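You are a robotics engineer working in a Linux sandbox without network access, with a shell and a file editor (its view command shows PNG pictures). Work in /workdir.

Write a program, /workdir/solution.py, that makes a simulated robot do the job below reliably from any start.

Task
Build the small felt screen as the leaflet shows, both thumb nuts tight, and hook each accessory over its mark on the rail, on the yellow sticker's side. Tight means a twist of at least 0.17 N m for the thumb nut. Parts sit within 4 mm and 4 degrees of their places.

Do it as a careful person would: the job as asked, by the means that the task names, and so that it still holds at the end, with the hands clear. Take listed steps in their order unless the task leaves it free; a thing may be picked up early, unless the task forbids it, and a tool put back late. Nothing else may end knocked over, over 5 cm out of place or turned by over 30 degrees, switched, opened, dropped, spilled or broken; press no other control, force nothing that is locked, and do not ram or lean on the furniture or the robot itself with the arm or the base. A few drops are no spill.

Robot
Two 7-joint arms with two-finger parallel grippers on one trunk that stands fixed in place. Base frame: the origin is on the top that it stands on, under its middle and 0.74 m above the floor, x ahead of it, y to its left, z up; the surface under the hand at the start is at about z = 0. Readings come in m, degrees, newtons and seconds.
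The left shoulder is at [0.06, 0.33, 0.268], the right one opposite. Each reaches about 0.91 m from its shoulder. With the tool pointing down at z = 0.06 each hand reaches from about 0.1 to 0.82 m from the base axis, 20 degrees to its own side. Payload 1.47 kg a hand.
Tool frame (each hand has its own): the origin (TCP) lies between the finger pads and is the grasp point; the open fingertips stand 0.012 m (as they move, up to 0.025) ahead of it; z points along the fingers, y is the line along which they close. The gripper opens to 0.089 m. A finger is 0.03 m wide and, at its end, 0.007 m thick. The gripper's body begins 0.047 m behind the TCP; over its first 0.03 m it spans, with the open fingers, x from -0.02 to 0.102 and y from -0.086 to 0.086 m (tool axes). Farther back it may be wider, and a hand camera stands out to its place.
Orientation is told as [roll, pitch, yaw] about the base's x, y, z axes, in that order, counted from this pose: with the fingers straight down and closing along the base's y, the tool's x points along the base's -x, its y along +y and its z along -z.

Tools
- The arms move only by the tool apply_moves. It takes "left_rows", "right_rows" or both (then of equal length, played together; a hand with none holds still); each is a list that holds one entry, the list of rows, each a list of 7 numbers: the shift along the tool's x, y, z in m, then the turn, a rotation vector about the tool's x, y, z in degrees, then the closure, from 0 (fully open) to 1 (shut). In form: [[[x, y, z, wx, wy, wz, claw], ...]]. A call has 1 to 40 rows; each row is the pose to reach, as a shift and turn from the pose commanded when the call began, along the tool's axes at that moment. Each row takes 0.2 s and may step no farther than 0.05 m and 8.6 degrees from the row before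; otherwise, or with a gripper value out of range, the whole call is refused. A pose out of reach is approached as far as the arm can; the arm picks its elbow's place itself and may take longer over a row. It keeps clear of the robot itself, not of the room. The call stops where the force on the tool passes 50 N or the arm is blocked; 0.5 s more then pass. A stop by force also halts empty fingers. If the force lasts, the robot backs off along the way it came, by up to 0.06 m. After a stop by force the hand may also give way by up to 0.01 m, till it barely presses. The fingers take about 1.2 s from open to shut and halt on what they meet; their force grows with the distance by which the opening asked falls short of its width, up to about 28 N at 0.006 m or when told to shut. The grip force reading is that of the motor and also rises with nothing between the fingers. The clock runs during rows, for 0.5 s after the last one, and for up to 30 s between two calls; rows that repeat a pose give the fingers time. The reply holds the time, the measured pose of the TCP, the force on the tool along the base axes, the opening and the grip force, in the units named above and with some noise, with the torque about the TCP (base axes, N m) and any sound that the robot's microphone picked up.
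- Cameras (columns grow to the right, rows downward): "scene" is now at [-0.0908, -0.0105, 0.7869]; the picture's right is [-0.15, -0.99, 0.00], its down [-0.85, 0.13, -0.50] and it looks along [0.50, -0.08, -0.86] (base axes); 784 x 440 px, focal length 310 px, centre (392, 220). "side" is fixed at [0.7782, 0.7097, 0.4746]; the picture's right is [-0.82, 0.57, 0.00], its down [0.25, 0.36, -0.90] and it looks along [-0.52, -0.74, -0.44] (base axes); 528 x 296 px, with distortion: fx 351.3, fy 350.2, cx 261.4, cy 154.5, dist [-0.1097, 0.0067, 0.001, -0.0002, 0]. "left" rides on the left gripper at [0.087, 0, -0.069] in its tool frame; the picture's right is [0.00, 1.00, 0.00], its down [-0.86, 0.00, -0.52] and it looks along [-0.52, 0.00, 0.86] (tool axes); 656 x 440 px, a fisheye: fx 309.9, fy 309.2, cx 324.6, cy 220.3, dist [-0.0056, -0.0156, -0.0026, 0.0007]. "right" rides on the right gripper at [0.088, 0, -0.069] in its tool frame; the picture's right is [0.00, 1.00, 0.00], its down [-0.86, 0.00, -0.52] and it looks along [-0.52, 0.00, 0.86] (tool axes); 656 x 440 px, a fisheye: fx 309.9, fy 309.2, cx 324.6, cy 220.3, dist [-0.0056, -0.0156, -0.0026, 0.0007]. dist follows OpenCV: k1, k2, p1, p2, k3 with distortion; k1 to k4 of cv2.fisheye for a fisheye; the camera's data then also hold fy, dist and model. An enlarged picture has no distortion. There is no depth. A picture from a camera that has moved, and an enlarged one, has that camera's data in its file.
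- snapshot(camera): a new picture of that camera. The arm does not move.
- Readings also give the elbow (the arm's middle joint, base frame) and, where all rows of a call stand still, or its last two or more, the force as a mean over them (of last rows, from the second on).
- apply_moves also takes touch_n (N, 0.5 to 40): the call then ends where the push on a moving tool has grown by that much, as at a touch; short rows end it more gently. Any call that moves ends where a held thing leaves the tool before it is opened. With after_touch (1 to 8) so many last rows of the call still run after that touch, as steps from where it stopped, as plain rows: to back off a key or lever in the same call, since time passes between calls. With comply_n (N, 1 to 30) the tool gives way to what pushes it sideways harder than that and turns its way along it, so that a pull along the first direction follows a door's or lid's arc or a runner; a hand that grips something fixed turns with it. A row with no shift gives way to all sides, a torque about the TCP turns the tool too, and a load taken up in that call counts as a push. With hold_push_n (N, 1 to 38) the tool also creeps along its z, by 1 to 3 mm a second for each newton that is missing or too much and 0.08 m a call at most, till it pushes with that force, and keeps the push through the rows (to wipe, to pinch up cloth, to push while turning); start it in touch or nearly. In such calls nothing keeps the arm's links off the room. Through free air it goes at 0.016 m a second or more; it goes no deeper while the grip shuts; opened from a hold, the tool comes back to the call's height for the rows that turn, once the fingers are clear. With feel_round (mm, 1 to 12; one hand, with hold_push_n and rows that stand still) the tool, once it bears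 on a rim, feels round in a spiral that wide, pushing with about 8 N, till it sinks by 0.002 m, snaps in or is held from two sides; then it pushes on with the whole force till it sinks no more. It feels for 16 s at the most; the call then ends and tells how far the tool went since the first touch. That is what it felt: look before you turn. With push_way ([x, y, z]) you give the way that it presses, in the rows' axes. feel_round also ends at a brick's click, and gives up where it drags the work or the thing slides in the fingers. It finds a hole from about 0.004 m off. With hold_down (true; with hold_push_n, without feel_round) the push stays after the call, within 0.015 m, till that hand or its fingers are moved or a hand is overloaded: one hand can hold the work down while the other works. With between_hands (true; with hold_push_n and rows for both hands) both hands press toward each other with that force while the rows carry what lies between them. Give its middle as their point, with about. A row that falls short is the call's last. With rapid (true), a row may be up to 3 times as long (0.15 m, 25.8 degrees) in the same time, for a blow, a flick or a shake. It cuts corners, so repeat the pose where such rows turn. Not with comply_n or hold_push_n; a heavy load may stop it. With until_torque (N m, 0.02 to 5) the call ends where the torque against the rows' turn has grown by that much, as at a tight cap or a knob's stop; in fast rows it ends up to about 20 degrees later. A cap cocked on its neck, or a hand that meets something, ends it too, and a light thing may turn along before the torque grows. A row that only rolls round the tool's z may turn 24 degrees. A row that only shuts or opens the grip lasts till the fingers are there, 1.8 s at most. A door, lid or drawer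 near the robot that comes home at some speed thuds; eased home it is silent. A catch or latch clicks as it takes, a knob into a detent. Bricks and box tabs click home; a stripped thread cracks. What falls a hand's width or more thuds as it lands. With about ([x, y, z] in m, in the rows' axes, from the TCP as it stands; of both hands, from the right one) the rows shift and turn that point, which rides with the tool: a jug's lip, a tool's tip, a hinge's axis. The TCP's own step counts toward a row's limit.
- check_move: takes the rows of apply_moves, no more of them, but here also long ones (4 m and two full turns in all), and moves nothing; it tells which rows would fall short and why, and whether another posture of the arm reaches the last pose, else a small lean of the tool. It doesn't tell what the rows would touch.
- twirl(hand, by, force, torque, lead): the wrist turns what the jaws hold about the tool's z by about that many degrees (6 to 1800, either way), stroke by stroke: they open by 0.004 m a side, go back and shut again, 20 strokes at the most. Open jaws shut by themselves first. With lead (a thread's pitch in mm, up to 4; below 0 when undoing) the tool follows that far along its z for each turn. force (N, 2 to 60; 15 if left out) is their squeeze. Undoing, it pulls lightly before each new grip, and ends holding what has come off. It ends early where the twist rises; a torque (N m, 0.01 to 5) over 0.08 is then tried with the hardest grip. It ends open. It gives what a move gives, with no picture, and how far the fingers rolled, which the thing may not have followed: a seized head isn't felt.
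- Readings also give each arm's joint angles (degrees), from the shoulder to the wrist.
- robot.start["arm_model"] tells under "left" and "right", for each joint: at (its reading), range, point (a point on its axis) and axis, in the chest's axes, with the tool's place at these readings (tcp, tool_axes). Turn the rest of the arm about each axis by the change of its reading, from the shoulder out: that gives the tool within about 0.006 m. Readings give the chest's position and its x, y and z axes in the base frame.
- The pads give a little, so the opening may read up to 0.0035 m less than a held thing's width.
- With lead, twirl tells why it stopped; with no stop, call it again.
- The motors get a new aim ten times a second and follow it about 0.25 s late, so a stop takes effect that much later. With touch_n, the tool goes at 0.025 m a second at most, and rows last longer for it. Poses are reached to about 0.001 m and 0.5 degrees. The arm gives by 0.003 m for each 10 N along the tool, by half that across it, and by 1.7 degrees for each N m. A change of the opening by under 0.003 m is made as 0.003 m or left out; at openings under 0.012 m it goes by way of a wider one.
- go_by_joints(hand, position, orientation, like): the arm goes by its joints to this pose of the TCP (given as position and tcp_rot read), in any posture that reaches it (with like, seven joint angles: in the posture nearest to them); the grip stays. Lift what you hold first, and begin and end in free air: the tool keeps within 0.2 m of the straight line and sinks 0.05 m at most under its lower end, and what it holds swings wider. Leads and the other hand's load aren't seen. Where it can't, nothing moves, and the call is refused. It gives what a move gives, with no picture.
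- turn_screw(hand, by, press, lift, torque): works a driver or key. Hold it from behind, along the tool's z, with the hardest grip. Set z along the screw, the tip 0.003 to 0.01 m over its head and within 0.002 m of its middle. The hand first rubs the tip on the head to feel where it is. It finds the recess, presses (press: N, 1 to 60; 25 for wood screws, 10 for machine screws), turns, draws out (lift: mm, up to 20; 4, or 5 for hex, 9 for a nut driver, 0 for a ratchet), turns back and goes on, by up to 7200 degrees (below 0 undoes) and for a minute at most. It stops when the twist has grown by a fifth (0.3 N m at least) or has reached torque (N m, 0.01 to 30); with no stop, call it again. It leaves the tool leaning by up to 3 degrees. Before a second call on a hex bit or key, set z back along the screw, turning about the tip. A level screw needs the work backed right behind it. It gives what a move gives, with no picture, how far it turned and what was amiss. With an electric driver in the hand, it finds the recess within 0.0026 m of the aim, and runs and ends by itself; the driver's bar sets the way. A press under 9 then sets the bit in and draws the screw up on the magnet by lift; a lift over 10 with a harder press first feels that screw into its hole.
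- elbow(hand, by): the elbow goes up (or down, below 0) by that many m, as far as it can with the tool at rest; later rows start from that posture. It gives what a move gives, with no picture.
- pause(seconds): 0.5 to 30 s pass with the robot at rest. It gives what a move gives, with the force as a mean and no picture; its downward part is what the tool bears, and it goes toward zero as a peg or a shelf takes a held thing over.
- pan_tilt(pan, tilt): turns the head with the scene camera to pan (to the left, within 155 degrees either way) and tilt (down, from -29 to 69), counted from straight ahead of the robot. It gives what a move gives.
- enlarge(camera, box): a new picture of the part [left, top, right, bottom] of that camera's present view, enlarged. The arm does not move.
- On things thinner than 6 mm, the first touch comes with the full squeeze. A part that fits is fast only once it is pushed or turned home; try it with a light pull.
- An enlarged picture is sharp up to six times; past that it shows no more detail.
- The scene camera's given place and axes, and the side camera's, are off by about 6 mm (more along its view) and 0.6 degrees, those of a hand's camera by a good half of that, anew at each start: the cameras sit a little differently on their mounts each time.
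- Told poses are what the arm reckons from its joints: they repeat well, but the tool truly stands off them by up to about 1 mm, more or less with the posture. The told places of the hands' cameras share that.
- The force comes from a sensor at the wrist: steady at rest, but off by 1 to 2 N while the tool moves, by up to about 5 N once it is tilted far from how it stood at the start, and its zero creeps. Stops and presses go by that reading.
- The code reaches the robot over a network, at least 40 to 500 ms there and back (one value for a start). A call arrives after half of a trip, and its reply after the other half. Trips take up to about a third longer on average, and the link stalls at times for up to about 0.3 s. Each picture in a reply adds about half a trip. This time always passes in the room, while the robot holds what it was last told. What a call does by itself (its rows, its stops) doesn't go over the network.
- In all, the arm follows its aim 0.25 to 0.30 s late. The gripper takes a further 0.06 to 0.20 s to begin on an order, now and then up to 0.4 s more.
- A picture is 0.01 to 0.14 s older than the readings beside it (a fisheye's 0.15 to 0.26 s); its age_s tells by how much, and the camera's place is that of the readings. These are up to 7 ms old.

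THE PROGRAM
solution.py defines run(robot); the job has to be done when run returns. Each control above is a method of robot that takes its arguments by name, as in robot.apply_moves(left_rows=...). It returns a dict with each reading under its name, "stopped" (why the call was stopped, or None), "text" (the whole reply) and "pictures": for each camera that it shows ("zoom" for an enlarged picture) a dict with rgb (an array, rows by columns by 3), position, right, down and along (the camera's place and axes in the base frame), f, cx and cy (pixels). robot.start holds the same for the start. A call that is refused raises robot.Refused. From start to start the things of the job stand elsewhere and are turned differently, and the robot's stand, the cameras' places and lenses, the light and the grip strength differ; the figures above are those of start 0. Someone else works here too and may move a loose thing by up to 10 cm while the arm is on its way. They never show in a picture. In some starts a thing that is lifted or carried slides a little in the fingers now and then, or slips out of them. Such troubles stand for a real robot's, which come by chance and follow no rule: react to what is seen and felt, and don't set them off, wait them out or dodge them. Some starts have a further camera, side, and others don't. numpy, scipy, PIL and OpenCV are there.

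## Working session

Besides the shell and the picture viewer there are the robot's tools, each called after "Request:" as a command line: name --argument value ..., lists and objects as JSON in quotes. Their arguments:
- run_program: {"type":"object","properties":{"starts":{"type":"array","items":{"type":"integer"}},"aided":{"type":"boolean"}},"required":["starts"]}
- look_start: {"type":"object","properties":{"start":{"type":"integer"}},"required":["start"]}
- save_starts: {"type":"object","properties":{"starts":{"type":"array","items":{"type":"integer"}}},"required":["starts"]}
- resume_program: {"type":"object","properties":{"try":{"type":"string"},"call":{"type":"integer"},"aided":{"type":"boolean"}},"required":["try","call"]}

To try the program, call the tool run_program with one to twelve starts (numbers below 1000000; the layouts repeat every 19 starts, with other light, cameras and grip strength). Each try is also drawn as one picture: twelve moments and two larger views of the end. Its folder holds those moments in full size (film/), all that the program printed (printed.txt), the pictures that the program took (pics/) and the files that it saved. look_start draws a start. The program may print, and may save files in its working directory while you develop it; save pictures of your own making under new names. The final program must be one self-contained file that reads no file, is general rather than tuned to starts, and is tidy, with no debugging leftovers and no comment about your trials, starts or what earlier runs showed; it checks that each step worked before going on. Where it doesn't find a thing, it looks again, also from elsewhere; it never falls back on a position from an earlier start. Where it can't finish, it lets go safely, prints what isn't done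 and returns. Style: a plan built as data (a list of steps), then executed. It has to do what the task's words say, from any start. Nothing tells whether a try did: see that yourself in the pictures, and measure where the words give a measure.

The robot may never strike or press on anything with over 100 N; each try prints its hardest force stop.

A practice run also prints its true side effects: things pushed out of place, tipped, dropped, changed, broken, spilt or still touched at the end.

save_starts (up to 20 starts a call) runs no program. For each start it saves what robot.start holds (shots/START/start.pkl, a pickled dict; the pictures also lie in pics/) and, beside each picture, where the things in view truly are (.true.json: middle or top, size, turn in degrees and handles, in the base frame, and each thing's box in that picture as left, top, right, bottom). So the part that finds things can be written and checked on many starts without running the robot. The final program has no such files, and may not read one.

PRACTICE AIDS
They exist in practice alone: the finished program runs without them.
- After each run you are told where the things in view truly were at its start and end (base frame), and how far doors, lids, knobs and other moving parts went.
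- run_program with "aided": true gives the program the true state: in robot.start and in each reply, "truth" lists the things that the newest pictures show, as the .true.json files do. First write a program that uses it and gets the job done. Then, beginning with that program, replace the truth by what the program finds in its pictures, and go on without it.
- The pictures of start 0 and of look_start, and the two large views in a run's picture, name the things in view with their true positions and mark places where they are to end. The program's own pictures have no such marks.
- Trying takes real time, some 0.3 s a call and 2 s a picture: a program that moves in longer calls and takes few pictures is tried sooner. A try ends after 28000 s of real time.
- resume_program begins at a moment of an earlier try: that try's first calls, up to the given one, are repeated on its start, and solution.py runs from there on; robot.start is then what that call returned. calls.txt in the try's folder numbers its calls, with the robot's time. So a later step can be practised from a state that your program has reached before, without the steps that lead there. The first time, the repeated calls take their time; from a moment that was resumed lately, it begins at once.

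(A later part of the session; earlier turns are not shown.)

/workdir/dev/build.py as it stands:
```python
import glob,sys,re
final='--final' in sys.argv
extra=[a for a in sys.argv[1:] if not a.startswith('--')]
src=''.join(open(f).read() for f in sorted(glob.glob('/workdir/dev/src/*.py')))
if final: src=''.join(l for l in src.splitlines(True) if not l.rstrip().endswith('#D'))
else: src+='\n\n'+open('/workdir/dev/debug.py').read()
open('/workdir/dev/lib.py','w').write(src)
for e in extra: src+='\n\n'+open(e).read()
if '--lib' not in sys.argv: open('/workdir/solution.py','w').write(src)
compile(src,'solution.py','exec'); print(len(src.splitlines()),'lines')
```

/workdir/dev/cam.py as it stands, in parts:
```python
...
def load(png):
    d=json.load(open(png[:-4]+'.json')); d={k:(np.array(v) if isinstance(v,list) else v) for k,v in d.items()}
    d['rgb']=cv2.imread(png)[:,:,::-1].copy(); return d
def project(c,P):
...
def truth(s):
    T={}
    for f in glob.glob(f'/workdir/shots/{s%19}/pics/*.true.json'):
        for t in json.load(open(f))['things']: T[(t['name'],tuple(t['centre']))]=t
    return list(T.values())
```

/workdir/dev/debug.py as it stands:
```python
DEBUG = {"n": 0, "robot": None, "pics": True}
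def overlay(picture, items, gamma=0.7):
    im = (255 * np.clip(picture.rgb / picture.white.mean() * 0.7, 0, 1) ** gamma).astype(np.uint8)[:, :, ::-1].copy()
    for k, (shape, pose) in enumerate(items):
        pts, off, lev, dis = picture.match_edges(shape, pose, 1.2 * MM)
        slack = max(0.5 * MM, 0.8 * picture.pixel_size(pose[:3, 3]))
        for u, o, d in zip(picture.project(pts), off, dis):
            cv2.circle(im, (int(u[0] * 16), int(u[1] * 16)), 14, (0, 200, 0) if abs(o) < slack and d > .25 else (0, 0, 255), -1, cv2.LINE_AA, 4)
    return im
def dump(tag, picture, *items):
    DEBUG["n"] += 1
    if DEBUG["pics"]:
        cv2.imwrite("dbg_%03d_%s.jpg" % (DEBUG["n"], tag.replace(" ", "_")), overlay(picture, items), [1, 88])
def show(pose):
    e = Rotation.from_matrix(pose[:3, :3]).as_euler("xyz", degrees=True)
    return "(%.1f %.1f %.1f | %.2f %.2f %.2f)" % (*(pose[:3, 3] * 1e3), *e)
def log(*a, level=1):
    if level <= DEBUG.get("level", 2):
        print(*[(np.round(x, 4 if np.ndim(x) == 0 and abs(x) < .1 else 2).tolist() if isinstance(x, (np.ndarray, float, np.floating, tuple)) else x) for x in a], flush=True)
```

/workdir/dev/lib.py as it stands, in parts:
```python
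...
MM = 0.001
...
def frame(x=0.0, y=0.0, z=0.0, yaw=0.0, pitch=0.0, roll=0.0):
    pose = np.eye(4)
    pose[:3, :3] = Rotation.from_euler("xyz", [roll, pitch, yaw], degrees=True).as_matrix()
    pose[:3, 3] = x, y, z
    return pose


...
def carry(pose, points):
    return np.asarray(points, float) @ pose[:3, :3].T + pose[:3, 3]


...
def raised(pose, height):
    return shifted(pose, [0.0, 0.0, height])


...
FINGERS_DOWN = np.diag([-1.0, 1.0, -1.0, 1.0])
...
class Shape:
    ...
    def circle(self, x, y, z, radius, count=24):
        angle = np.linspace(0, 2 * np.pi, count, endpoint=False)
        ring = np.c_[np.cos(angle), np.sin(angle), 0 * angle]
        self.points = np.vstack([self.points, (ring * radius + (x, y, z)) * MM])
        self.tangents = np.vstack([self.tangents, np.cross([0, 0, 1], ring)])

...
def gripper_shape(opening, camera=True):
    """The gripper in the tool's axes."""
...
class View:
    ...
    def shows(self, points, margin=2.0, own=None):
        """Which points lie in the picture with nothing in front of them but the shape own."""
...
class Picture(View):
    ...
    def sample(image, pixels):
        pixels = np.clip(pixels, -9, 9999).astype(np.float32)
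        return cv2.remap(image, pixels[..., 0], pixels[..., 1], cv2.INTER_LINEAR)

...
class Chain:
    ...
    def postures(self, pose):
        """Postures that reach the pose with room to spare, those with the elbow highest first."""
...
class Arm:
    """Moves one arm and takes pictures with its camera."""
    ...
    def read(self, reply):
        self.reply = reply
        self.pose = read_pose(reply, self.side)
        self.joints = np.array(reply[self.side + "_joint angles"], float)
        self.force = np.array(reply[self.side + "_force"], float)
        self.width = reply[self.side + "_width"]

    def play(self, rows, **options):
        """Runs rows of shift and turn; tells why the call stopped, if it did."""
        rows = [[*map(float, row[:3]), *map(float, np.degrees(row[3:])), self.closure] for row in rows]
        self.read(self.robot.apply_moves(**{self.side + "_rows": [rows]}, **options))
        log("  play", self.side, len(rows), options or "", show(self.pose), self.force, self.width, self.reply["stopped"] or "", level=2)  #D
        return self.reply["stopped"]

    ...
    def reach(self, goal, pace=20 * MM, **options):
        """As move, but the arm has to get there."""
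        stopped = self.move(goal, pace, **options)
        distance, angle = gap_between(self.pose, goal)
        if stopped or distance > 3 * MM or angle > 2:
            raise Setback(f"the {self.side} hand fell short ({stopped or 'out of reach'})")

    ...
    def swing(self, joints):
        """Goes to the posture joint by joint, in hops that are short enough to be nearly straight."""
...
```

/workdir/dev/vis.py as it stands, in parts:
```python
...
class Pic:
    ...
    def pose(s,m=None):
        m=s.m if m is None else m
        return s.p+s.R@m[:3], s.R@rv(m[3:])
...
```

View /workdir/dev/t.png

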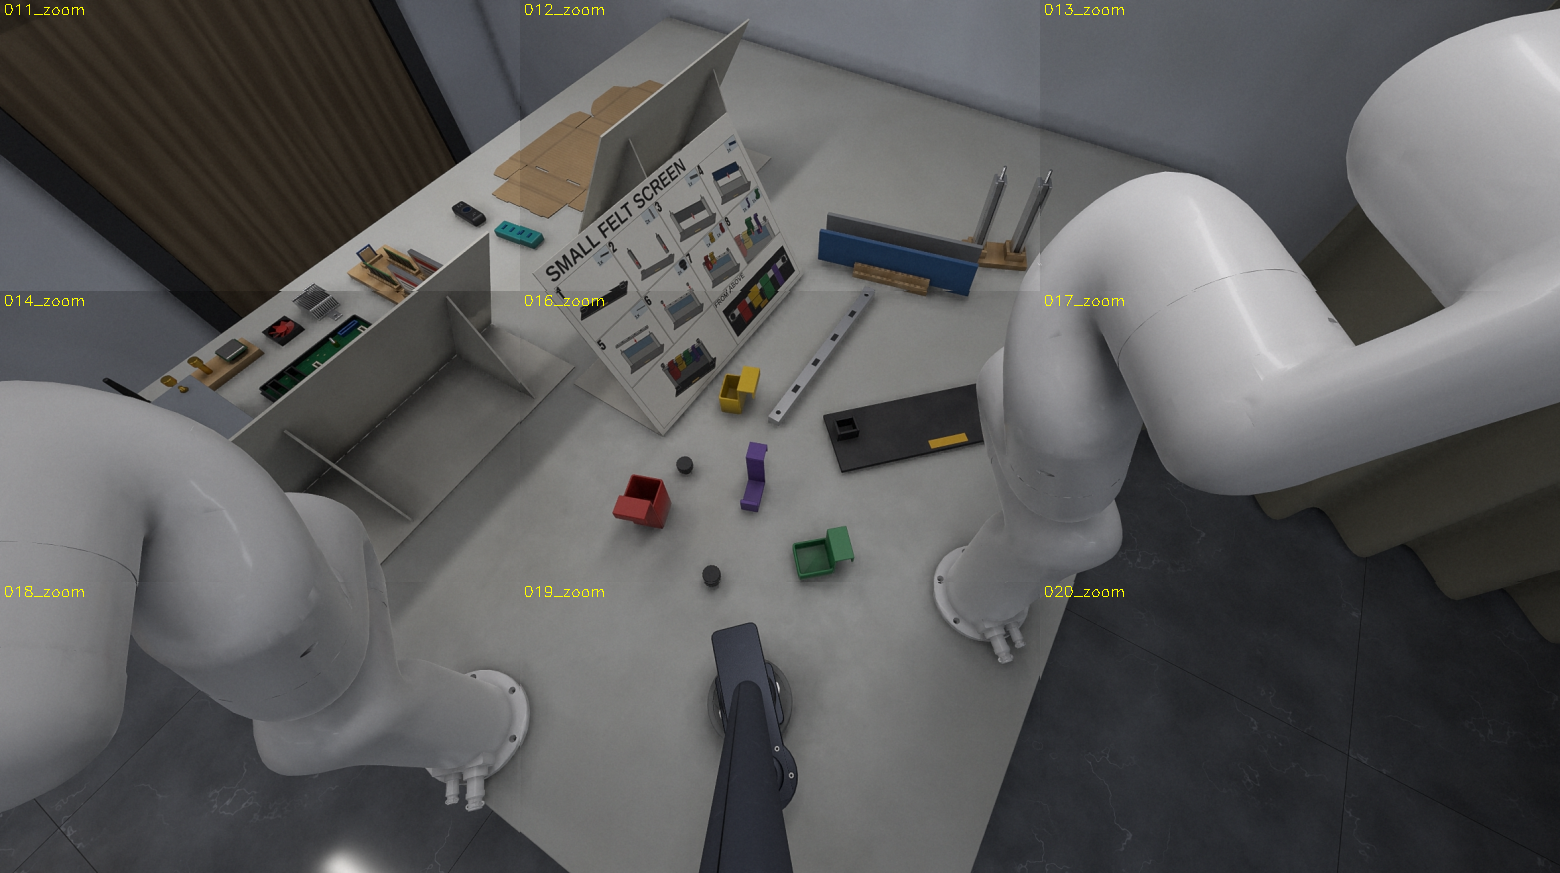

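```bash
cd /workdir; python3 - <<'E'
import cv2,numpy as np,glob
f=sorted(glob.glob('runs/008_start1/pics/0[2-4]*_[lr]*.png'))
ims=[cv2.imread(x) for x in f]
a=np.vstack([np.hstack(ims[:2]),np.hstack(ims[2:4])])
s=cv2.resize(cv2.imread('runs/008_start1/pics/000_side.png'),(656,368)); s2=cv2.resize(cv2.imread('shots/5/pics/000_side.png'),(656,368))
cv2.imwrite('dev/t.png',np.vstack([a,np.hstack([s,s2])]))
E
```

```text
(no output)
```

View /workdir/dev/t.png

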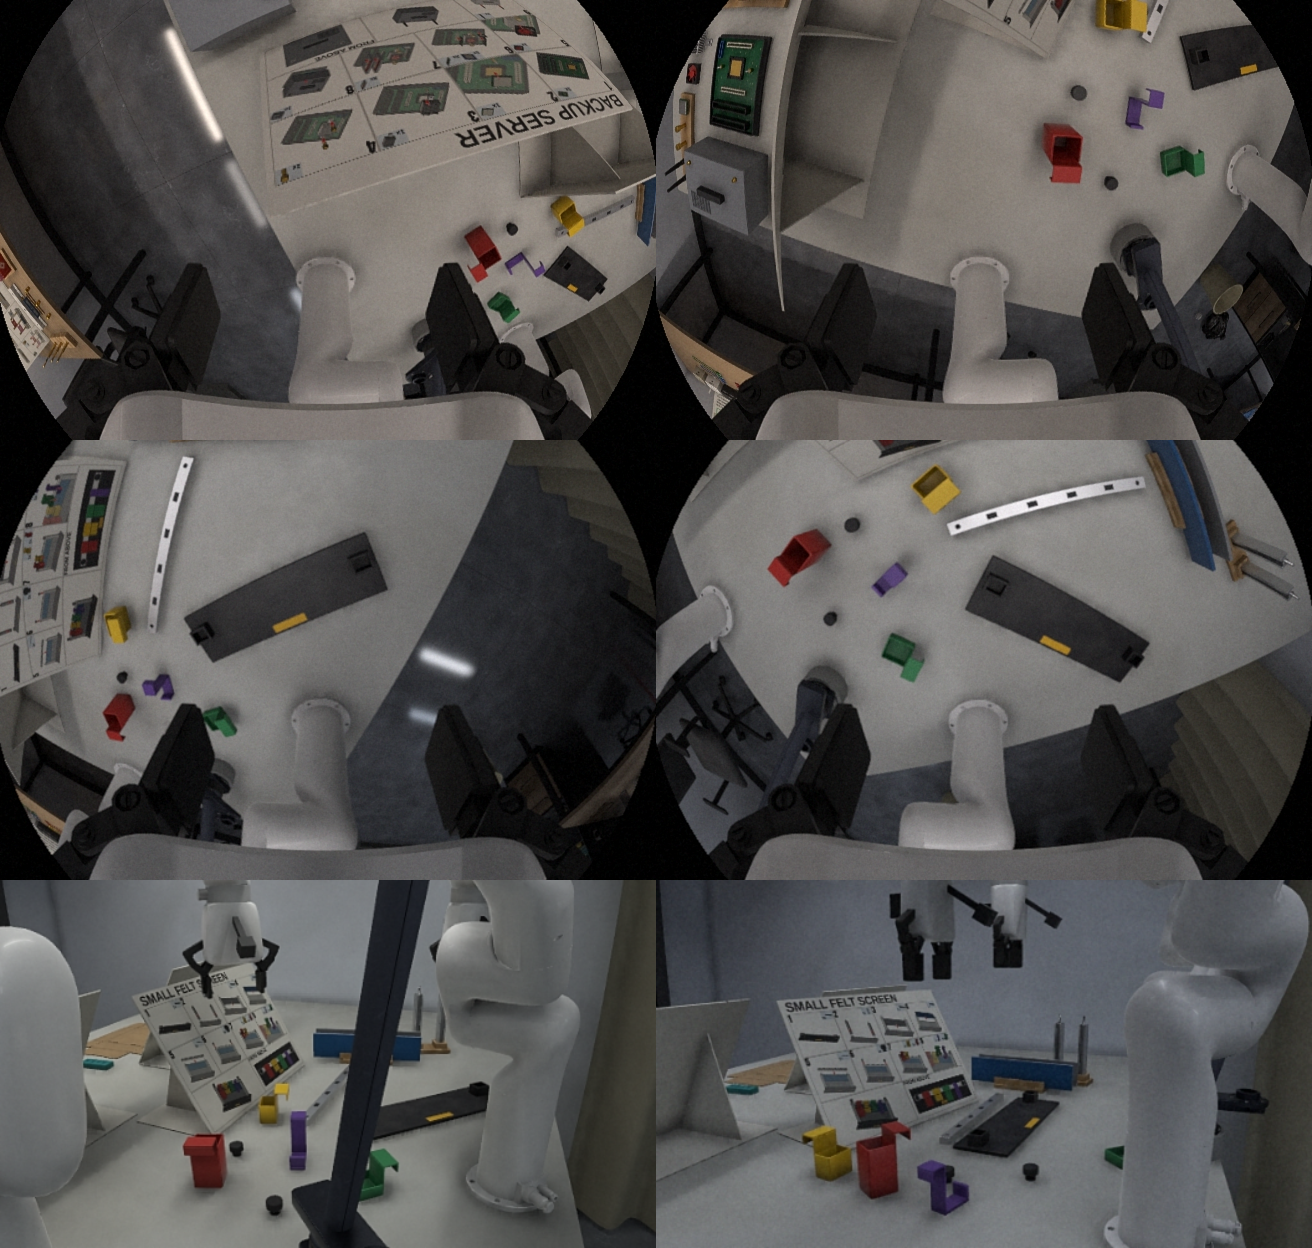

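```bash
cd /workdir
python3 - <<'E'
p='/workdir/dev/debug.py'; s=open(p).read()
s=s.replace("for x in a], flush=True)","for x in a], file=open('log.txt', 'a'))")
open(p,'w').write(s)
E
cat > dev/x_survey.py <<'E'
import pickle
def run(robot):
    arms = {s: Arm(robot, s) for s in ("left", "right")}
    out_ = []
    for arm in arms.values():
        arm.reach(raised(arm.pose, 0.40 - arm.pose[2, 3]))
    def go(arm, az, shoot=True):
        out = np.sign(arm.chain.shoulder[1])
        goal = frame(*arm.chain.shoulder[:2], 0.40, az * out) @ frame(0.40, yaw=180, pitch=22) @ FINGERS_DOWN
        arm.swing(arm.chain.postures(goal)[0])
        if shoot:
            arm.play(np.zeros((1, 6)))
            d = robot.snapshot(camera=arm.side)["pictures"][arm.side]
            out_.append((arm.side, az, d, arm.pose, arm.mount))
    order = sorted(arms.values(), key=lambda a: -a.pose[1, 3] * np.sign(a.chain.shoulder[1]))
    for arm in order: go(arm, 35)
    for arm in order:
        go(arm, -10); go(arm, -45); go(arm, 35, False)
    pickle.dump(out_, open("views.pkl", "wb"))
E
python3 dev/build.py dev/x_survey.py
```

```text
740 lines
```

Request:
run_program --starts '[19,20,21,22,23,24,25,26,27,28]'

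```text
start 19: the program ran to its end; ended at 46 s after 35 calls; force stops 0; side effects: none; picture: runs/009_start19/film.png
truly, at the start (base frame, m): screen foot middle [0.315, -0.002, 0.016], turned -94.0 degrees; grooved post middle [0.405, -0.431, 0.101], turned -70.0 degrees; grooved post middle [0.47, -0.407, 0.101], turned -70.0 degrees; grey felt panel middle [0.376, -0.324, 0.045], turned 0.0 degrees; blue felt panel middle [0.376, -0.276, 0.045], turned 0.0 degrees; top rail middle [0.411, -0.08, 0.007], turned -89.0 degrees; pen cup middle [0.554, 0.354, 0.047], turned 100.0 degrees; card pocket middle [0.16, 0.014, 0.034], turned 38.0 degrees; clip dish middle [0.216, 0.302, 0.027], turned -62.0 degrees; headset hook middle [0.507, 0.272, 0.037], turned -69.0 degrees; thumb nut middle [0.167, 0.129, 0.011], turned 93.0 degrees; thumb nut middle [0.331, 0.391, 0.011], turned 13.0 degrees; leaflet middle [0.592, -0.033, 0.133], turned -88.0 degrees; panel holder middle [0.376, -0.3, 0.014], turned -90.0 degrees; leaflet middle [0.886, 0.37, 0.133], turned 90.0 degrees
truly, at the end (base frame, m): screen foot middle [0.315, -0.002, 0.016], turned -94.0 degrees; grooved post middle [0.405, -0.431, 0.101], turned -70.0 degrees; grooved post middle [0.47, -0.407, 0.101], turned -70.0 degrees; grey felt panel middle [0.376, -0.324, 0.045], turned 0.0 degrees; blue felt panel middle [0.376, -0.276, 0.045], turned 0.0 degrees; top rail middle [0.411, -0.08, 0.007], turned -89.0 degrees; pen cup middle [0.554, 0.354, 0.047], turned 100.0 degrees; card pocket middle [0.16, 0.014, 0.034], turned 38.0 degrees; clip dish middle [0.216, 0.302, 0.027], turned -62.0 degrees; headset hook middle [0.507, 0.272, 0.037], turned -69.0 degrees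; thumb nut middle [0.167, 0.129, 0.011], turned 93.0 degrees; thumb nut middle [0.331, 0.391, 0.011], turned 13.0 degrees; post holder middle [0.437, -0.419, 0.014], turned -70.0 degrees

start 20: the program ran to its end; ended at 44 s after 33 calls; force stops 0; side effects: none; picture: runs/009_start20/film.png
truly, at the start (base frame, m): screen foot middle [0.329, -0.377, 0.016], turned -91.0 degrees; grooved post middle [0.637, -0.652, 0.101], turned -23.0 degrees; grooved post middle [0.664, -0.587, 0.101], turned -23.0 degrees; grey felt panel middle [0.683, -0.437, 0.045], turned 57.0 degrees; blue felt panel middle [0.643, -0.411, 0.045], turned 57.0 degrees; top rail middle [0.507, -0.243, 0.007], turned -46.0 degrees; pen cup middle [0.275, 0.089, 0.047], turned 64.0 degrees; card pocket middle [0.446, -0.083, 0.034], turned 155.0 degrees; clip dish middle [0.157, -0.135, 0.027], turned 177.0 degrees; headset hook middle [0.287, -0.07, 0.037], turned -116.0 degrees; thumb nut middle [0.344, 0.025, 0.011], turned 49.0 degrees; thumb nut middle [0.167, 0.017, 0.011], turned 33.0 degrees; leaflet middle [0.624, -0.038, 0.133], turned -47.0 degrees; post holder middle [0.65, -0.62, 0.014], turned -23.0 degrees; panel holder middle [0.663, -0.424, 0.014], turned -33.0 degrees
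truly, at the end (base frame, m): screen foot middle [0.329, -0.377, 0.016], turned -91.0 degrees; grooved post middle [0.637, -0.652, 0.101], turned -23.0 degrees; grooved post middle [0.664, -0.587, 0.101], turned -23.0 degrees; grey felt panel middle [0.683, -0.437, 0.045], turned 57.0 degrees; blue felt panel middle [0.643, -0.411, 0.045], turned 57.0 degrees; top rail middle [0.507, -0.243, 0.007], turned -46.0 degrees; pen cup middle [0.275, 0.089, 0.047], turned 64.0 degrees; card pocket middle [0.446, -0.083, 0.034], turned 155.0 degrees; clip dish middle [0.157, -0.135, 0.027], turned 177.0 degrees; headset hook middle [0.287, -0.07, 0.037], turned -116.0 degrees; thumb nut middle [0.344, 0.025, 0.011], turned 49.0 degrees; thumb nut middle [0.167, 0.017, 0.011], turned 33.0 degrees; leaflet middle [0.507, 0.393, 0.133], turned 135.0 degrees; server hood middle [0.525, 0.706, 0.052], turned -135.0 degrees

start 21: the program ran to its end; ended at 52 s after 35 calls; force stops 0; side effects: none; picture: runs/009_start21/film.png
truly, at the start (base frame, m): screen foot middle [0.403, -0.203, 0.016], turned -45.0 degrees; grooved post middle [0.605, -0.539, 0.101], turned -63.0 degrees; grooved post middle [0.667, -0.507, 0.101], turned -63.0 degrees; grey felt panel middle [0.694, -0.354, 0.045], turned 41.0 degrees; blue felt panel middle [0.662, -0.318, 0.045], turned 41.0 degrees; top rail middle [0.35, -0.395, 0.007], turned -17.0 degrees; pen cup middle [0.288, 0.092, 0.047], turned 113.0 degrees; card pocket middle [0.17, -0.289, 0.034], turned 41.0 degrees; clip dish middle [0.116, 0.04, 0.027], turned 55.0 degrees; headset hook middle [0.167, 0.185, 0.037], turned 128.0 degrees; thumb nut middle [0.507, -0.09, 0.011], turned -130.0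 degrees; thumb nut middle [0.157, -0.068, 0.011], turned -84.0 degrees; leaflet middle [0.631, 0.011, 0.133], turned -47.0 degrees; panel holder middle [0.678, -0.336, 0.014], turned -49.0 degrees; post holder middle [0.636, -0.523, 0.014], turned -63.0 degrees
truly, at the end (base frame, m): screen foot middle [0.403, -0.203, 0.016], turned -45.0 degrees; grooved post middle [0.605, -0.539, 0.101], turned -63.0 degrees; grooved post middle [0.667, -0.507, 0.101], turned -63.0 degrees; grey felt panel middle [0.694, -0.354, 0.045], turned 41.0 degrees; blue felt panel middle [0.662, -0.318, 0.045], turned 41.0 degrees; top rail middle [0.35, -0.395, 0.007], turned -17.0 degrees; pen cup middle [0.288, 0.092, 0.047], turned 113.0 degrees; card pocket middle [0.17, -0.289, 0.034], turned 41.0 degrees; clip dish middle [0.116, 0.04, 0.027], turned 55.0 degrees; headset hook middle [0.167, 0.185, 0.037], turned 128.0 degrees; thumb nut middle [0.507, -0.09, 0.011], turned -130.0 degrees; thumb nut middle [0.157, -0.068, 0.011], turned -84.0 degrees; leaflet middle [0.507, 0.464, 0.133], turned 135.0 degrees; server hood middle [0.525, 0.776, 0.052], turned -135.0 degrees

start 22: the program ran to its end; ended at 45 s after 35 calls; force stops 0; side effects: none; picture: runs/009_start22/film.png
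truly, at the start (base frame, m): screen foot middle [0.28, -0.033, 0.016], turned -94.0 degrees; grooved post middle [0.359, -0.45, 0.101], turned -59.0 degrees; grooved post middle [0.419, -0.415, 0.101], turned -59.0 degrees; grey felt panel middle [0.305, -0.294, 0.045], turned -1.0 degrees; blue felt panel middle [0.306, -0.246, 0.045], turned -1.0 degrees; top rail middle [0.433, -0.036, 0.007], turned -91.0 degrees; pen cup middle [0.4, 0.192, 0.047], turned -36.0 degrees; card pocket middle [0.532, 0.366, 0.034], turned -173.0 degrees; clip dish middle [0.4, 0.388, 0.027], turned 157.0 degrees; headset hook middle [0.505, 0.02, 0.037], turned 11.0 degrees; thumb nut middle [0.145, 0.288, 0.011], turned 39.0 degrees; thumb nut middle [0.136, 0.096, 0.011], turned -179.0 degrees; leaflet middle [0.644, -0.006, 0.133], turned -88.0 degrees; panel holder middle [0.305, -0.27, 0.014], turned -91.0 degrees; post holder middle [0.389, -0.433, 0.014], turned -59.0 degrees
truly, at the end (base frame, m): screen foot middle [0.28, -0.033, 0.016], turned -94.0 degrees; grooved post middle [0.359, -0.45, 0.101], turned -59.0 degrees; grooved post middle [0.419, -0.415, 0.101], turned -59.0 degrees; grey felt panel middle [0.305, -0.294, 0.045], turned -1.0 degrees; blue felt panel middle [0.306, -0.246, 0.045], turned -1.0 degrees; top rail middle [0.433, -0.036, 0.007], turned -91.0 degrees; pen cup middle [0.4, 0.192, 0.047], turned -36.0 degrees; card pocket middle [0.532, 0.366, 0.034], turned -173.0 degrees; clip dish middle [0.4, 0.388, 0.027], turned 157.0 degrees; headset hook middle [0.505, 0.02, 0.037], turned 11.0 degrees; thumb nut middle [0.145, 0.288, 0.011], turned 39.0 degrees; thumb nut middle [0.136, 0.096, 0.011], turned -179.0 degrees; post holder middle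 [0.389, -0.433, 0.014], turned -59.0 degrees

start 23: the program ran to its end; ended at 57 s after 35 calls; force stops 0; side effects: none; picture: runs/009_start23/film.png
truly, at the start (base frame, m): screen foot middle [0.207, -0.043, 0.016], turned 119.0 degrees; grooved post middle [0.365, -0.422, 0.101], turned -103.0 degrees; grooved post middle [0.433, -0.438, 0.101], turned -103.0 degrees; grey felt panel middle [0.482, -0.326, 0.045], turned 16.0 degrees; blue felt panel middle [0.469, -0.28, 0.045], turned 16.0 degrees; top rail middle [0.389, 0.043, 0.007], turned -93.0 degrees; pen cup middle [0.307, 0.288, 0.047], turned 118.0 degrees; card pocket middle [0.131, 0.198, 0.034], turned -174.0 degrees; clip dish middle [0.426, 0.413, 0.027], turned -7.0 degrees; headset hook middle [0.468, 0.216, 0.037], turned -149.0 degrees; thumb nut middle [0.45, -0.054, 0.011], turned 105.0 degrees; thumb nut middle [0.501, 0.046, 0.011], turned 127.0 degrees; panel holder middle [0.476, -0.303, 0.014], turned -74.0 degrees; leaflet middle [0.648, 0.084, 0.133], turned -90.0 degrees; post holder middle [0.399, -0.43, 0.014], turned -103.0 degrees
truly, at the end (base frame, m): screen foot middle [0.207, -0.043, 0.016], turned 119.0 degrees; grooved post middle [0.365, -0.422, 0.101], turned -103.0 degrees; grooved post middle [0.433, -0.438, 0.101], turned -103.0 degrees; grey felt panel middle [0.482, -0.326, 0.045], turned 16.0 degrees; blue felt panel middle [0.469, -0.28, 0.045], turned 16.0 degrees; top rail middle [0.389, 0.043, 0.007], turned -93.0 degrees; pen cup middle [0.307, 0.288, 0.047], turned 118.0 degrees; card pocket middle [0.131, 0.198, 0.034], turned -174.0 degrees; clip dish middle [0.426, 0.413, 0.027], turned -7.0 degrees; headset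 hook middle [0.468, 0.216, 0.037], turned -149.0 degrees; thumb nut middle [0.45, -0.054, 0.011], turned 105.0 degrees; thumb nut middle [0.501, 0.046, 0.011], turned 127.0 degrees; post holder middle [0.399, -0.43, 0.014], turned -103.0 degrees

start 24: the program ran to its end; ended at 49 s after 36 calls; force stops 0; side effects: none; picture: runs/009_start24/film.png
truly, at the start (base frame, m): screen foot middle [0.347, -0.035, 0.016], turned -93.0 degrees; grooved post middle [0.268, -0.439, 0.101], turned -99.0 degrees; grooved post middle [0.337, -0.45, 0.101], turned -99.0 degrees; grey felt panel middle [0.409, -0.367, 0.045], turned -6.0 degrees; blue felt panel middle [0.413, -0.319, 0.045], turned -6.0 degrees; top rail middle [0.435, -0.05, 0.007], turned -90.0 degrees; pen cup middle [0.443, 0.309, 0.047], turned 146.0 degrees; card pocket middle [0.556, 0.295, 0.034], turned -98.0 degrees; clip dish middle [0.107, 0.081, 0.027], turned 132.0 degrees; headset hook middle [0.335, 0.335, 0.037], turned -16.0 degrees; thumb nut middle [0.249, 0.204, 0.011], turned -163.0 degrees; thumb nut middle [0.367, 0.255, 0.011], turned 54.0 degrees; leaflet middle [0.621, 0.007, 0.133], turned -106.0 degrees; panel holder middle [0.411, -0.343, 0.014], turned -96.0 degrees; post holder middle [0.302, -0.444, 0.014], turned -99.0 degrees
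truly, at the end (base frame, m): screen foot middle [0.347, -0.035, 0.016], turned -93.0 degrees; grooved post middle [0.268, -0.439, 0.101], turned -99.0 degrees; grooved post middle [0.337, -0.45, 0.101], turned -99.0 degrees; grey felt panel middle [0.409, -0.367, 0.045], turned -6.0 degrees; blue felt panel middle [0.413, -0.319, 0.045], turned -6.0 degrees; top rail middle [0.435, -0.05, 0.007], turned -90.0 degrees; pen cup middle [0.443, 0.309, 0.047], turned 146.0 degrees; card pocket middle [0.556, 0.295, 0.034], turned -98.0 degrees; clip dish middle [0.107, 0.081, 0.027], turned 132.0 degrees; headset hook middle [0.335, 0.335, 0.037], turned -16.0 degrees; thumb nut middle [0.249, 0.204, 0.011], turned -163.0 degrees; thumb nut middle [0.367, 0.255, 0.011], turned 54.0 degrees; post holder middle [0.302, -0.444, 0.014], turned -99.0 degrees; panel holder middle [0.411, -0.343, 0.014], turned -96.0 degrees

start 25: the program ran to its end; ended at 44 s after 34 calls; force stops 0; side effects: none; picture: runs/009_start25/film.png
truly, at the start (base frame, m): screen foot middle [0.231, -0.066, 0.016], turned -98.0 degrees; grooved post middle [0.261, -0.436, 0.101], turned -61.0 degrees; grooved post middle [0.322, -0.402, 0.101], turned -61.0 degrees; grey felt panel middle [0.395, -0.322, 0.045], turned 0.0 degrees; blue felt panel middle [0.395, -0.274, 0.045], turned 0.0 degrees; top rail middle [0.435, -0.098, 0.007], turned -127.0 degrees; pen cup middle [0.29, 0.381, 0.047], turned 19.0 degrees; card pocket middle [0.483, 0.359, 0.034], turned 53.0 degrees; clip dish middle [0.251, 0.268, 0.027], turned -118.0 degrees; headset hook middle [0.445, 0.162, 0.037], turned 175.0 degrees; thumb nut middle [0.36, 0.407, 0.011], turned 75.0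 degrees; thumb nut middle [0.435, 0.075, 0.011], turned -122.0 degrees; leaflet middle [0.664, -0.009, 0.133], turned -89.0 degrees; panel holder middle [0.395, -0.298, 0.014], turned -90.0 degrees; post holder middle [0.292, -0.419, 0.014], turned -61.0 degrees
truly, at the end (base frame, m): screen foot middle [0.231, -0.066, 0.016], turned -98.0 degrees; grooved post middle [0.261, -0.436, 0.101], turned -61.0 degrees; grooved post middle [0.322, -0.402, 0.101], turned -61.0 degrees; grey felt panel middle [0.395, -0.322, 0.045], turned 0.0 degrees; blue felt panel middle [0.395, -0.274, 0.045], turned 0.0 degrees; top rail middle [0.435, -0.098, 0.007], turned -127.0 degrees; pen cup middle [0.29, 0.381, 0.047], turned 19.0 degrees; card pocket middle [0.483, 0.359, 0.034], turned 53.0 degrees; clip dish middle [0.251, 0.268, 0.027], turned -118.0 degrees; headset hook middle [0.445, 0.162, 0.037], turned 175.0 degrees; thumb nut middle [0.36, 0.407, 0.011], turned 75.0 degrees; thumb nut middle [0.435, 0.075, 0.011], turned -122.0 degrees; post holder middle [0.292, -0.419, 0.014], turned -61.0 degrees

start 26: the program ran to its end; ended at 45 s after 35 calls; force stops 0; side effects: none; picture: runs/009_start26/film.png
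truly, at the start (base frame, m): screen foot middle [0.272, -0.054, 0.016], turned 61.0 degrees; grooved post middle [0.251, -0.404, 0.101], turned -105.0 degrees; grooved post middle [0.319, -0.422, 0.101], turned -105.0 degrees; grey felt panel middle [0.462, -0.337, 0.045], turned -3.0 degrees; blue felt panel middle [0.465, -0.289, 0.045], turned -3.0 degrees; top rail middle [0.447, -0.059, 0.007], turned -90.0 degrees; pen cup middle [0.435, 0.181, 0.047], turned 127.0 degrees; card pocket middle [0.306, 0.275, 0.034], turned -137.0 degrees; clip dish middle [0.324, 0.186, 0.027], turned 73.0 degrees; headset hook middle [0.579, 0.303, 0.037], turned 98.0 degrees; thumb nut middle [0.496, 0.088, 0.011], turned -137.0 degrees; thumb nut middle [0.402, 0.291, 0.011], turned 83.0 degrees; leaflet middle [0.639, -0.04, 0.133], turned -89.0 degrees; panel holder middle [0.464, -0.313, 0.014], turned -93.0 degrees; post holder middle [0.285, -0.413, 0.014], turned -105.0 degrees
truly, at the end (base frame, m): screen foot middle [0.272, -0.054, 0.016], turned 61.0 degrees; grooved post middle [0.251, -0.404, 0.101], turned -105.0 degrees; grooved post middle [0.319, -0.422, 0.101], turned -105.0 degrees; grey felt panel middle [0.462, -0.337, 0.045], turned -3.0 degrees; blue felt panel middle [0.465, -0.289, 0.045], turned -3.0 degrees; top rail middle [0.447, -0.059, 0.007], turned -90.0 degrees; pen cup middle [0.435, 0.181, 0.047], turned 127.0 degrees; card pocket middle [0.306, 0.275, 0.034], turned -137.0 degrees; clip dish middle [0.324, 0.186, 0.027], turned 73.0 degrees; headset hook middle [0.579, 0.303, 0.037], turned 98.0 degrees; thumb nut middle [0.496, 0.088, 0.011], turned -137.0 degrees; thumb nut middle [0.402, 0.291, 0.011], turned 83.0 degrees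; post holder middle [0.285, -0.413, 0.014], turned -105.0 degrees

start 27: the program ran to its end; ended at 45 s after 35 calls; force stops 0; side effects: none; picture: runs/009_start27/film.png
truly, at the start (base frame, m): screen foot middle [0.189, 0.04, 0.016], turned -99.0 degrees; grooved post middle [0.203, -0.301, 0.101], turned -122.0 degrees; grooved post middle [0.262, -0.338, 0.101], turned -122.0 degrees; grey felt panel middle [0.422, -0.227, 0.045], turned 1.0 degrees; blue felt panel middle [0.421, -0.179, 0.045], turned 1.0 degrees; top rail middle [0.515, 0.093, 0.007], turned 90.0 degrees; pen cup middle [0.337, 0.344, 0.047], turned -148.0 degrees; card pocket middle [0.384, 0.076, 0.034], turned -48.0 degrees; clip dish middle [0.242, 0.392, 0.027], turned -31.0 degrees; headset hook middle [0.359, 0.228, 0.037], turned 62.0 degrees; thumb nut middle [0.491, 0.4, 0.011], turned 89.0 degrees; thumb nut middle [0.334, 0.443, 0.011], turned 35.0 degrees; panel holder middle [0.422, -0.203, 0.014], turned -89.0 degrees; leaflet middle [0.67, 0.09, 0.133], turned -92.0 degrees; post holder middle [0.233, -0.32, 0.014], turned -122.0 degrees
truly, at the end (base frame, m): screen foot middle [0.189, 0.04, 0.016], turned -99.0 degrees; grooved post middle [0.203, -0.301, 0.101], turned -122.0 degrees; grooved post middle [0.262, -0.338, 0.101], turned -122.0 degrees; grey felt panel middle [0.422, -0.227, 0.045], turned 1.0 degrees; blue felt panel middle [0.421, -0.179, 0.045], turned 1.0 degrees; top rail middle [0.515, 0.093, 0.007], turned 90.0 degrees; pen cup middle [0.337, 0.344, 0.047], turned -148.0 degrees; card pocket middle [0.384, 0.076, 0.034], turned -48.0 degrees; clip dish middle [0.242, 0.392, 0.027], turned -31.0 degrees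; headset hook middle [0.359, 0.228, 0.037], turned 62.0 degrees; thumb nut middle [0.491, 0.4, 0.011], turned 89.0 degrees; thumb nut middle [0.334, 0.443, 0.011], turned 35.0 degrees

start 28: the program ran to its end; ended at 57 s after 35 calls; force stops 0; side effects: none; picture: runs/009_start28/film.png
truly, at the start (base frame, m): screen foot middle [0.236, -0.055, 0.016], turned -120.0 degrees; grooved post middle [0.355, -0.441, 0.101], turned -114.0 degrees; grooved post middle [0.419, -0.47, 0.101], turned -114.0 degrees; grey felt panel middle [0.392, -0.334, 0.045], turned -10.0 degrees; blue felt panel middle [0.4, -0.287, 0.045], turned -10.0 degrees; top rail middle [0.468, -0.061, 0.007], turned -108.0 degrees; pen cup middle [0.511, 0.343, 0.047], turned 125.0 degrees; card pocket middle [0.27, 0.27, 0.034], turned -33.0 degrees; clip dish middle [0.179, 0.376, 0.027], turned -3.0 degrees; headset hook middle [0.42, 0.193, 0.037], turned -166.0 degrees; thumb nut middle [0.231, 0.172, 0.011], turned -177.0 degrees; thumb nut middle [0.123, 0.191, 0.011], turned -63.0 degrees; panel holder middle [0.396, -0.311, 0.014], turned -100.0 degrees; leaflet middle [0.667, 0.0, 0.133], turned -88.0 degrees; post holder middle [0.387, -0.455, 0.014], turned -114.0 degrees
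truly, at the end (base frame, m): screen foot middle [0.236, -0.055, 0.016], turned -120.0 degrees; grooved post middle [0.355, -0.441, 0.101], turned -114.0 degrees; grooved post middle [0.419, -0.47, 0.101], turned -114.0 degrees; grey felt panel middle [0.392, -0.334, 0.045], turned -10.0 degrees; blue felt panel middle [0.4, -0.287, 0.045], turned -10.0 degrees; top rail middle [0.468, -0.061, 0.007], turned -108.0 degrees; pen cup middle [0.511, 0.343, 0.047], turned 125.0 degrees; card pocket middle [0.27, 0.27, 0.034], turned -33.0 degrees; clip dish middle [0.179, 0.376, 0.027], turned -3.0 degrees; headset hook middle [0.42, 0.193, 0.037], turned -166.0 degrees; thumb nut middle [0.231, 0.172, 0.011], turned -177.0 degrees; thumb nut middle [0.123, 0.191, 0.011], turned -63.0 degrees; post holder middle [0.387, -0.455, 0.014], turned -114.0 degrees
```

```bash
cd /workdir
python3 - <<'E'
import sys,glob; sys.path.insert(0,'dev')
from cam import *
ims=[]
for tgt in ([.437,-.419,.014],[.376,-.3,.014]):
  c_=[]
  for f in sorted(glob.glob('runs/00[3-6]_start0/pics/*zoom.png')):
    c=load(f); u=project(c,tgt)
    if (np.array(tgt)-c['position'])@c['along']>0 and 100<u[0]<556 and 100<u[1]<556 and c['rgb'].shape[0]==656: c_.append((c['f']/np.linalg.norm(tgt-c['position']),f))
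  c_.sort(reverse=True); print(c_[:8])
  ims.append(np.hstack([cv2.resize(cv2.imread(f),(500,500)) for _,f in (c_*3)[:3]]))
cv2.imwrite('dev/t.png',np.vstack(ims))
E
```

```text
[(np.float64(3614.627165261655), 'runs/004_start0/pics/020_zoom.png'), (np.float64(3607.0160944317117), 'runs/004_start0/pics/016_zoom.png'), (np.float64(2430.7193166237716), 'runs/005_start0/pics/044_zoom.png'), (np.float64(2428.1064764924695), 'runs/005_start0/pics/048_zoom.png'), (np.float64(2405.7961230972173), 'runs/005_start0/pics/053_zoom.png'), (np.float64(1905.7423169496988), 'runs/004_start0/pics/023_zoom.png'), (np.float64(1803.3967252779005), 'runs/004_start0/pics/028_zoom.png'), (np.float64(1624.0110536861207), 'runs/004_start0/pics/033_zoom.png')]
[(np.float64(2062.398461231093), 'runs/005_start0/pics/048_zoom.png'), (np.float64(1443.819292058205), 'runs/004_start0/pics/033_zoom.png'), (np.float64(824.2979820608128), 'runs/005_start0/pics/008_zoom.png'), (np.float64(805.2954483801831), 'runs/005_start0/pics/072_zoom.png')]
```

View /workdir/dev/t.png

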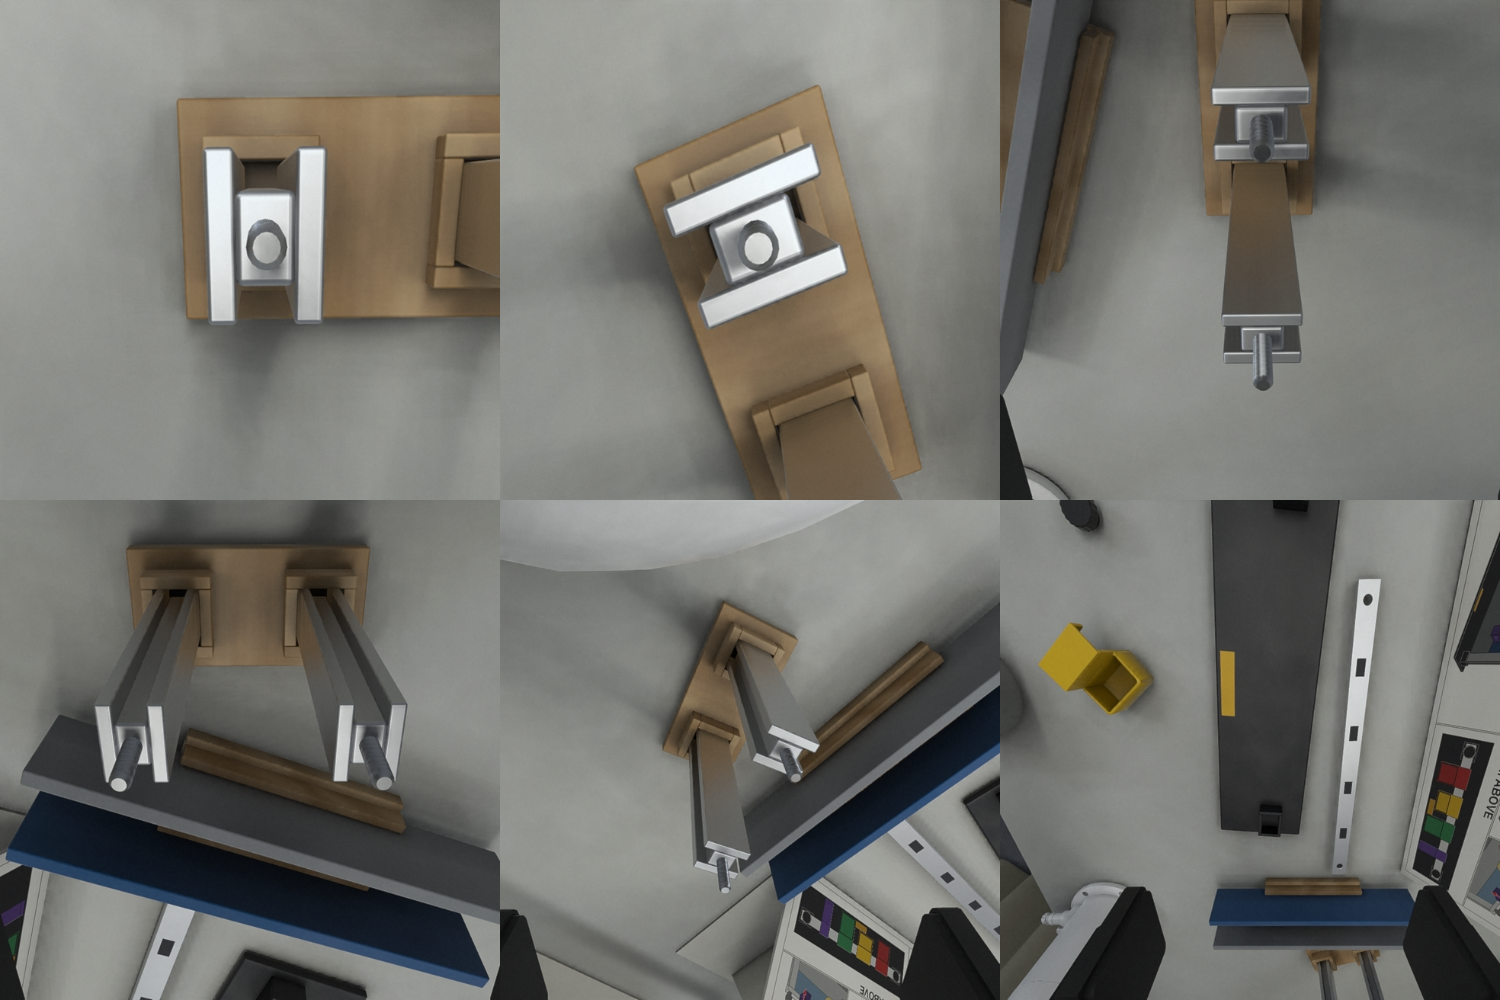

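```bash
cd /workdir; cat > dev/ds.py <<'E'
import sys,pickle,time,glob; sys.path.insert(0,'/workdir/dev')
from lib import *
import cam
def views(s):
    f=glob.glob(f'/workdir/runs/*_start{s}/views.pkl')[-1]
    return [(side,az,Picture(d,pose@m,[(gripper_shape(.0888,False),pose)])) for side,az,d,pose,m in pickle.load(open(f,'rb'))]
OFF={'screen foot':(0,16),'grooved post':(0,89),'grey felt panel':(0,33),'blue felt panel':(0,33),'top rail':(0,7),'pen cup':(-20.5,46.5),'card pocket':(-15.5,34),'clip dish':(-23.5,26.5),'headset hook':(-24,36.5),'thumb nut':(0,11),'leaflet':(0,132.5),'post holder':(0,14),'panel holder':(0,14)}
def true(s,name):
    return [frame(*t['centre'],t['yaw'])@frame(0,-OFF[name][0]*MM,-OFF[name][1]*MM) for t in cam.truth(s) if t['name']==name]
E
python3 - <<'E'
import sys; sys.path.insert(0,'/workdir/dev')
from ds import *
c=cam.load('runs/008_start1/pics/012_zoom.png')
ims=[]
for s,k in ((19,None),(22,None),(25,None)):
  P=true(s,'leaflet')[0]
  sheet=P@frame(0,-.0965,0,0,0,54)
  best=max(views(s),key=lambda v:v[2].shows(carry(sheet,[[x,y,0] for x in(-.2,0,.2) for y in (0,.15,.3)])).sum()-abs(v[2].eye[1,3]))[2]
  xs,ys=np.meshgrid(np.arange(-230,230,.9),np.arange(345,-15,-.9))
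  im=best.sample(best.rgb,best.project(carry(sheet,np.stack([xs,ys,0*xs],-1)*MM)))
  im=np.clip(im/best.white*170,0,255).astype(np.uint8)[:,:,::-1].copy()
  for x in range(-200,201,100): cv2.circle(im,(int((x+230)/.9),int(345/.9)),2,(0,0,255),-1)
  for y in range(0,340,50): cv2.circle(im,(int(20/.9),int((345-y)/.9)),2,(0,0,255),-1)
  ims.append(im)
cv2.imwrite('dev/t.png',np.hstack(ims))
E
```

```text
(no output)
```

View /workdir/dev/t.png

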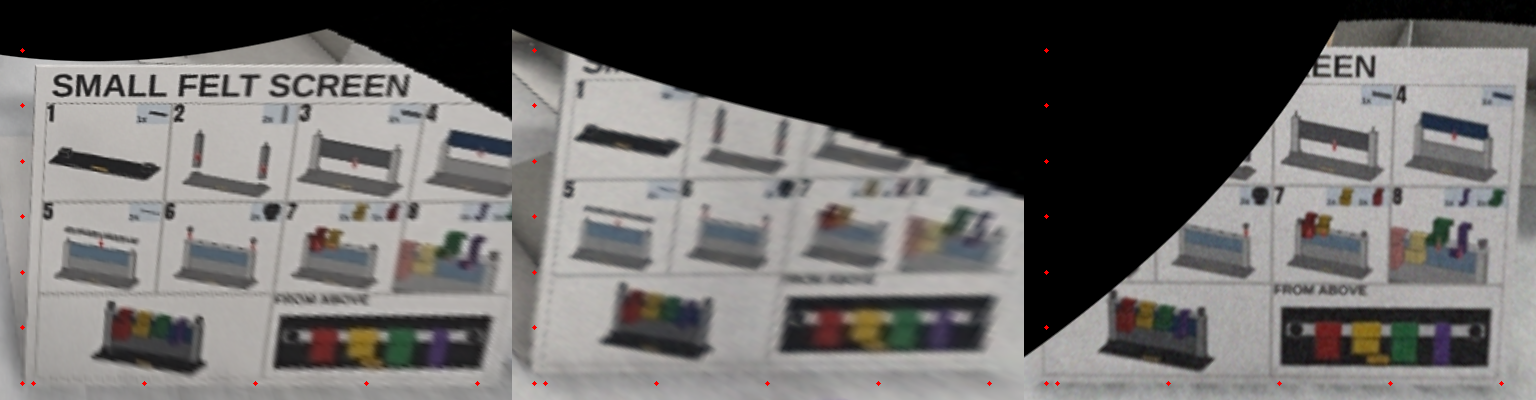

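```bash
cd /workdir; python3 - <<'E'
import sys; sys.path.insert(0,'/workdir/dev')
from ds import *
ims=[]
for s,k in ((19,None),(22,None),(26,None)):
  P=true(s,'leaflet')[0]
  sheet=P@frame(0,-.0965,0,0,0,62)
  best=max(views(s),key=lambda v:v[2].shows(carry(sheet,[[x,y,0] for x in(-.2,0,.2) for y in (0,.15,.3)])).sum()-abs(v[2].eye[1,3]))[2]
  xs,ys=np.meshgrid(np.arange(-230,230,.9),np.arange(345,-15,-.9))
  im=best.sample(best.rgb,best.project(carry(sheet,np.stack([xs,ys,0*xs],-1)*MM)))
  im=np.clip(im/best.white*170,0,255).astype(np.uint8)[:,:,::-1].copy()
  for x in range(-200,201,50): 
    for y in range(0,340,50): cv2.circle(im,(int((x+230)/.9),int((345-y)/.9)),1,(0,0,255),-1)
  ims.append(im)
cv2.imwrite('dev/t.png',np.hstack(ims))
E
```

```text
(no output)
```

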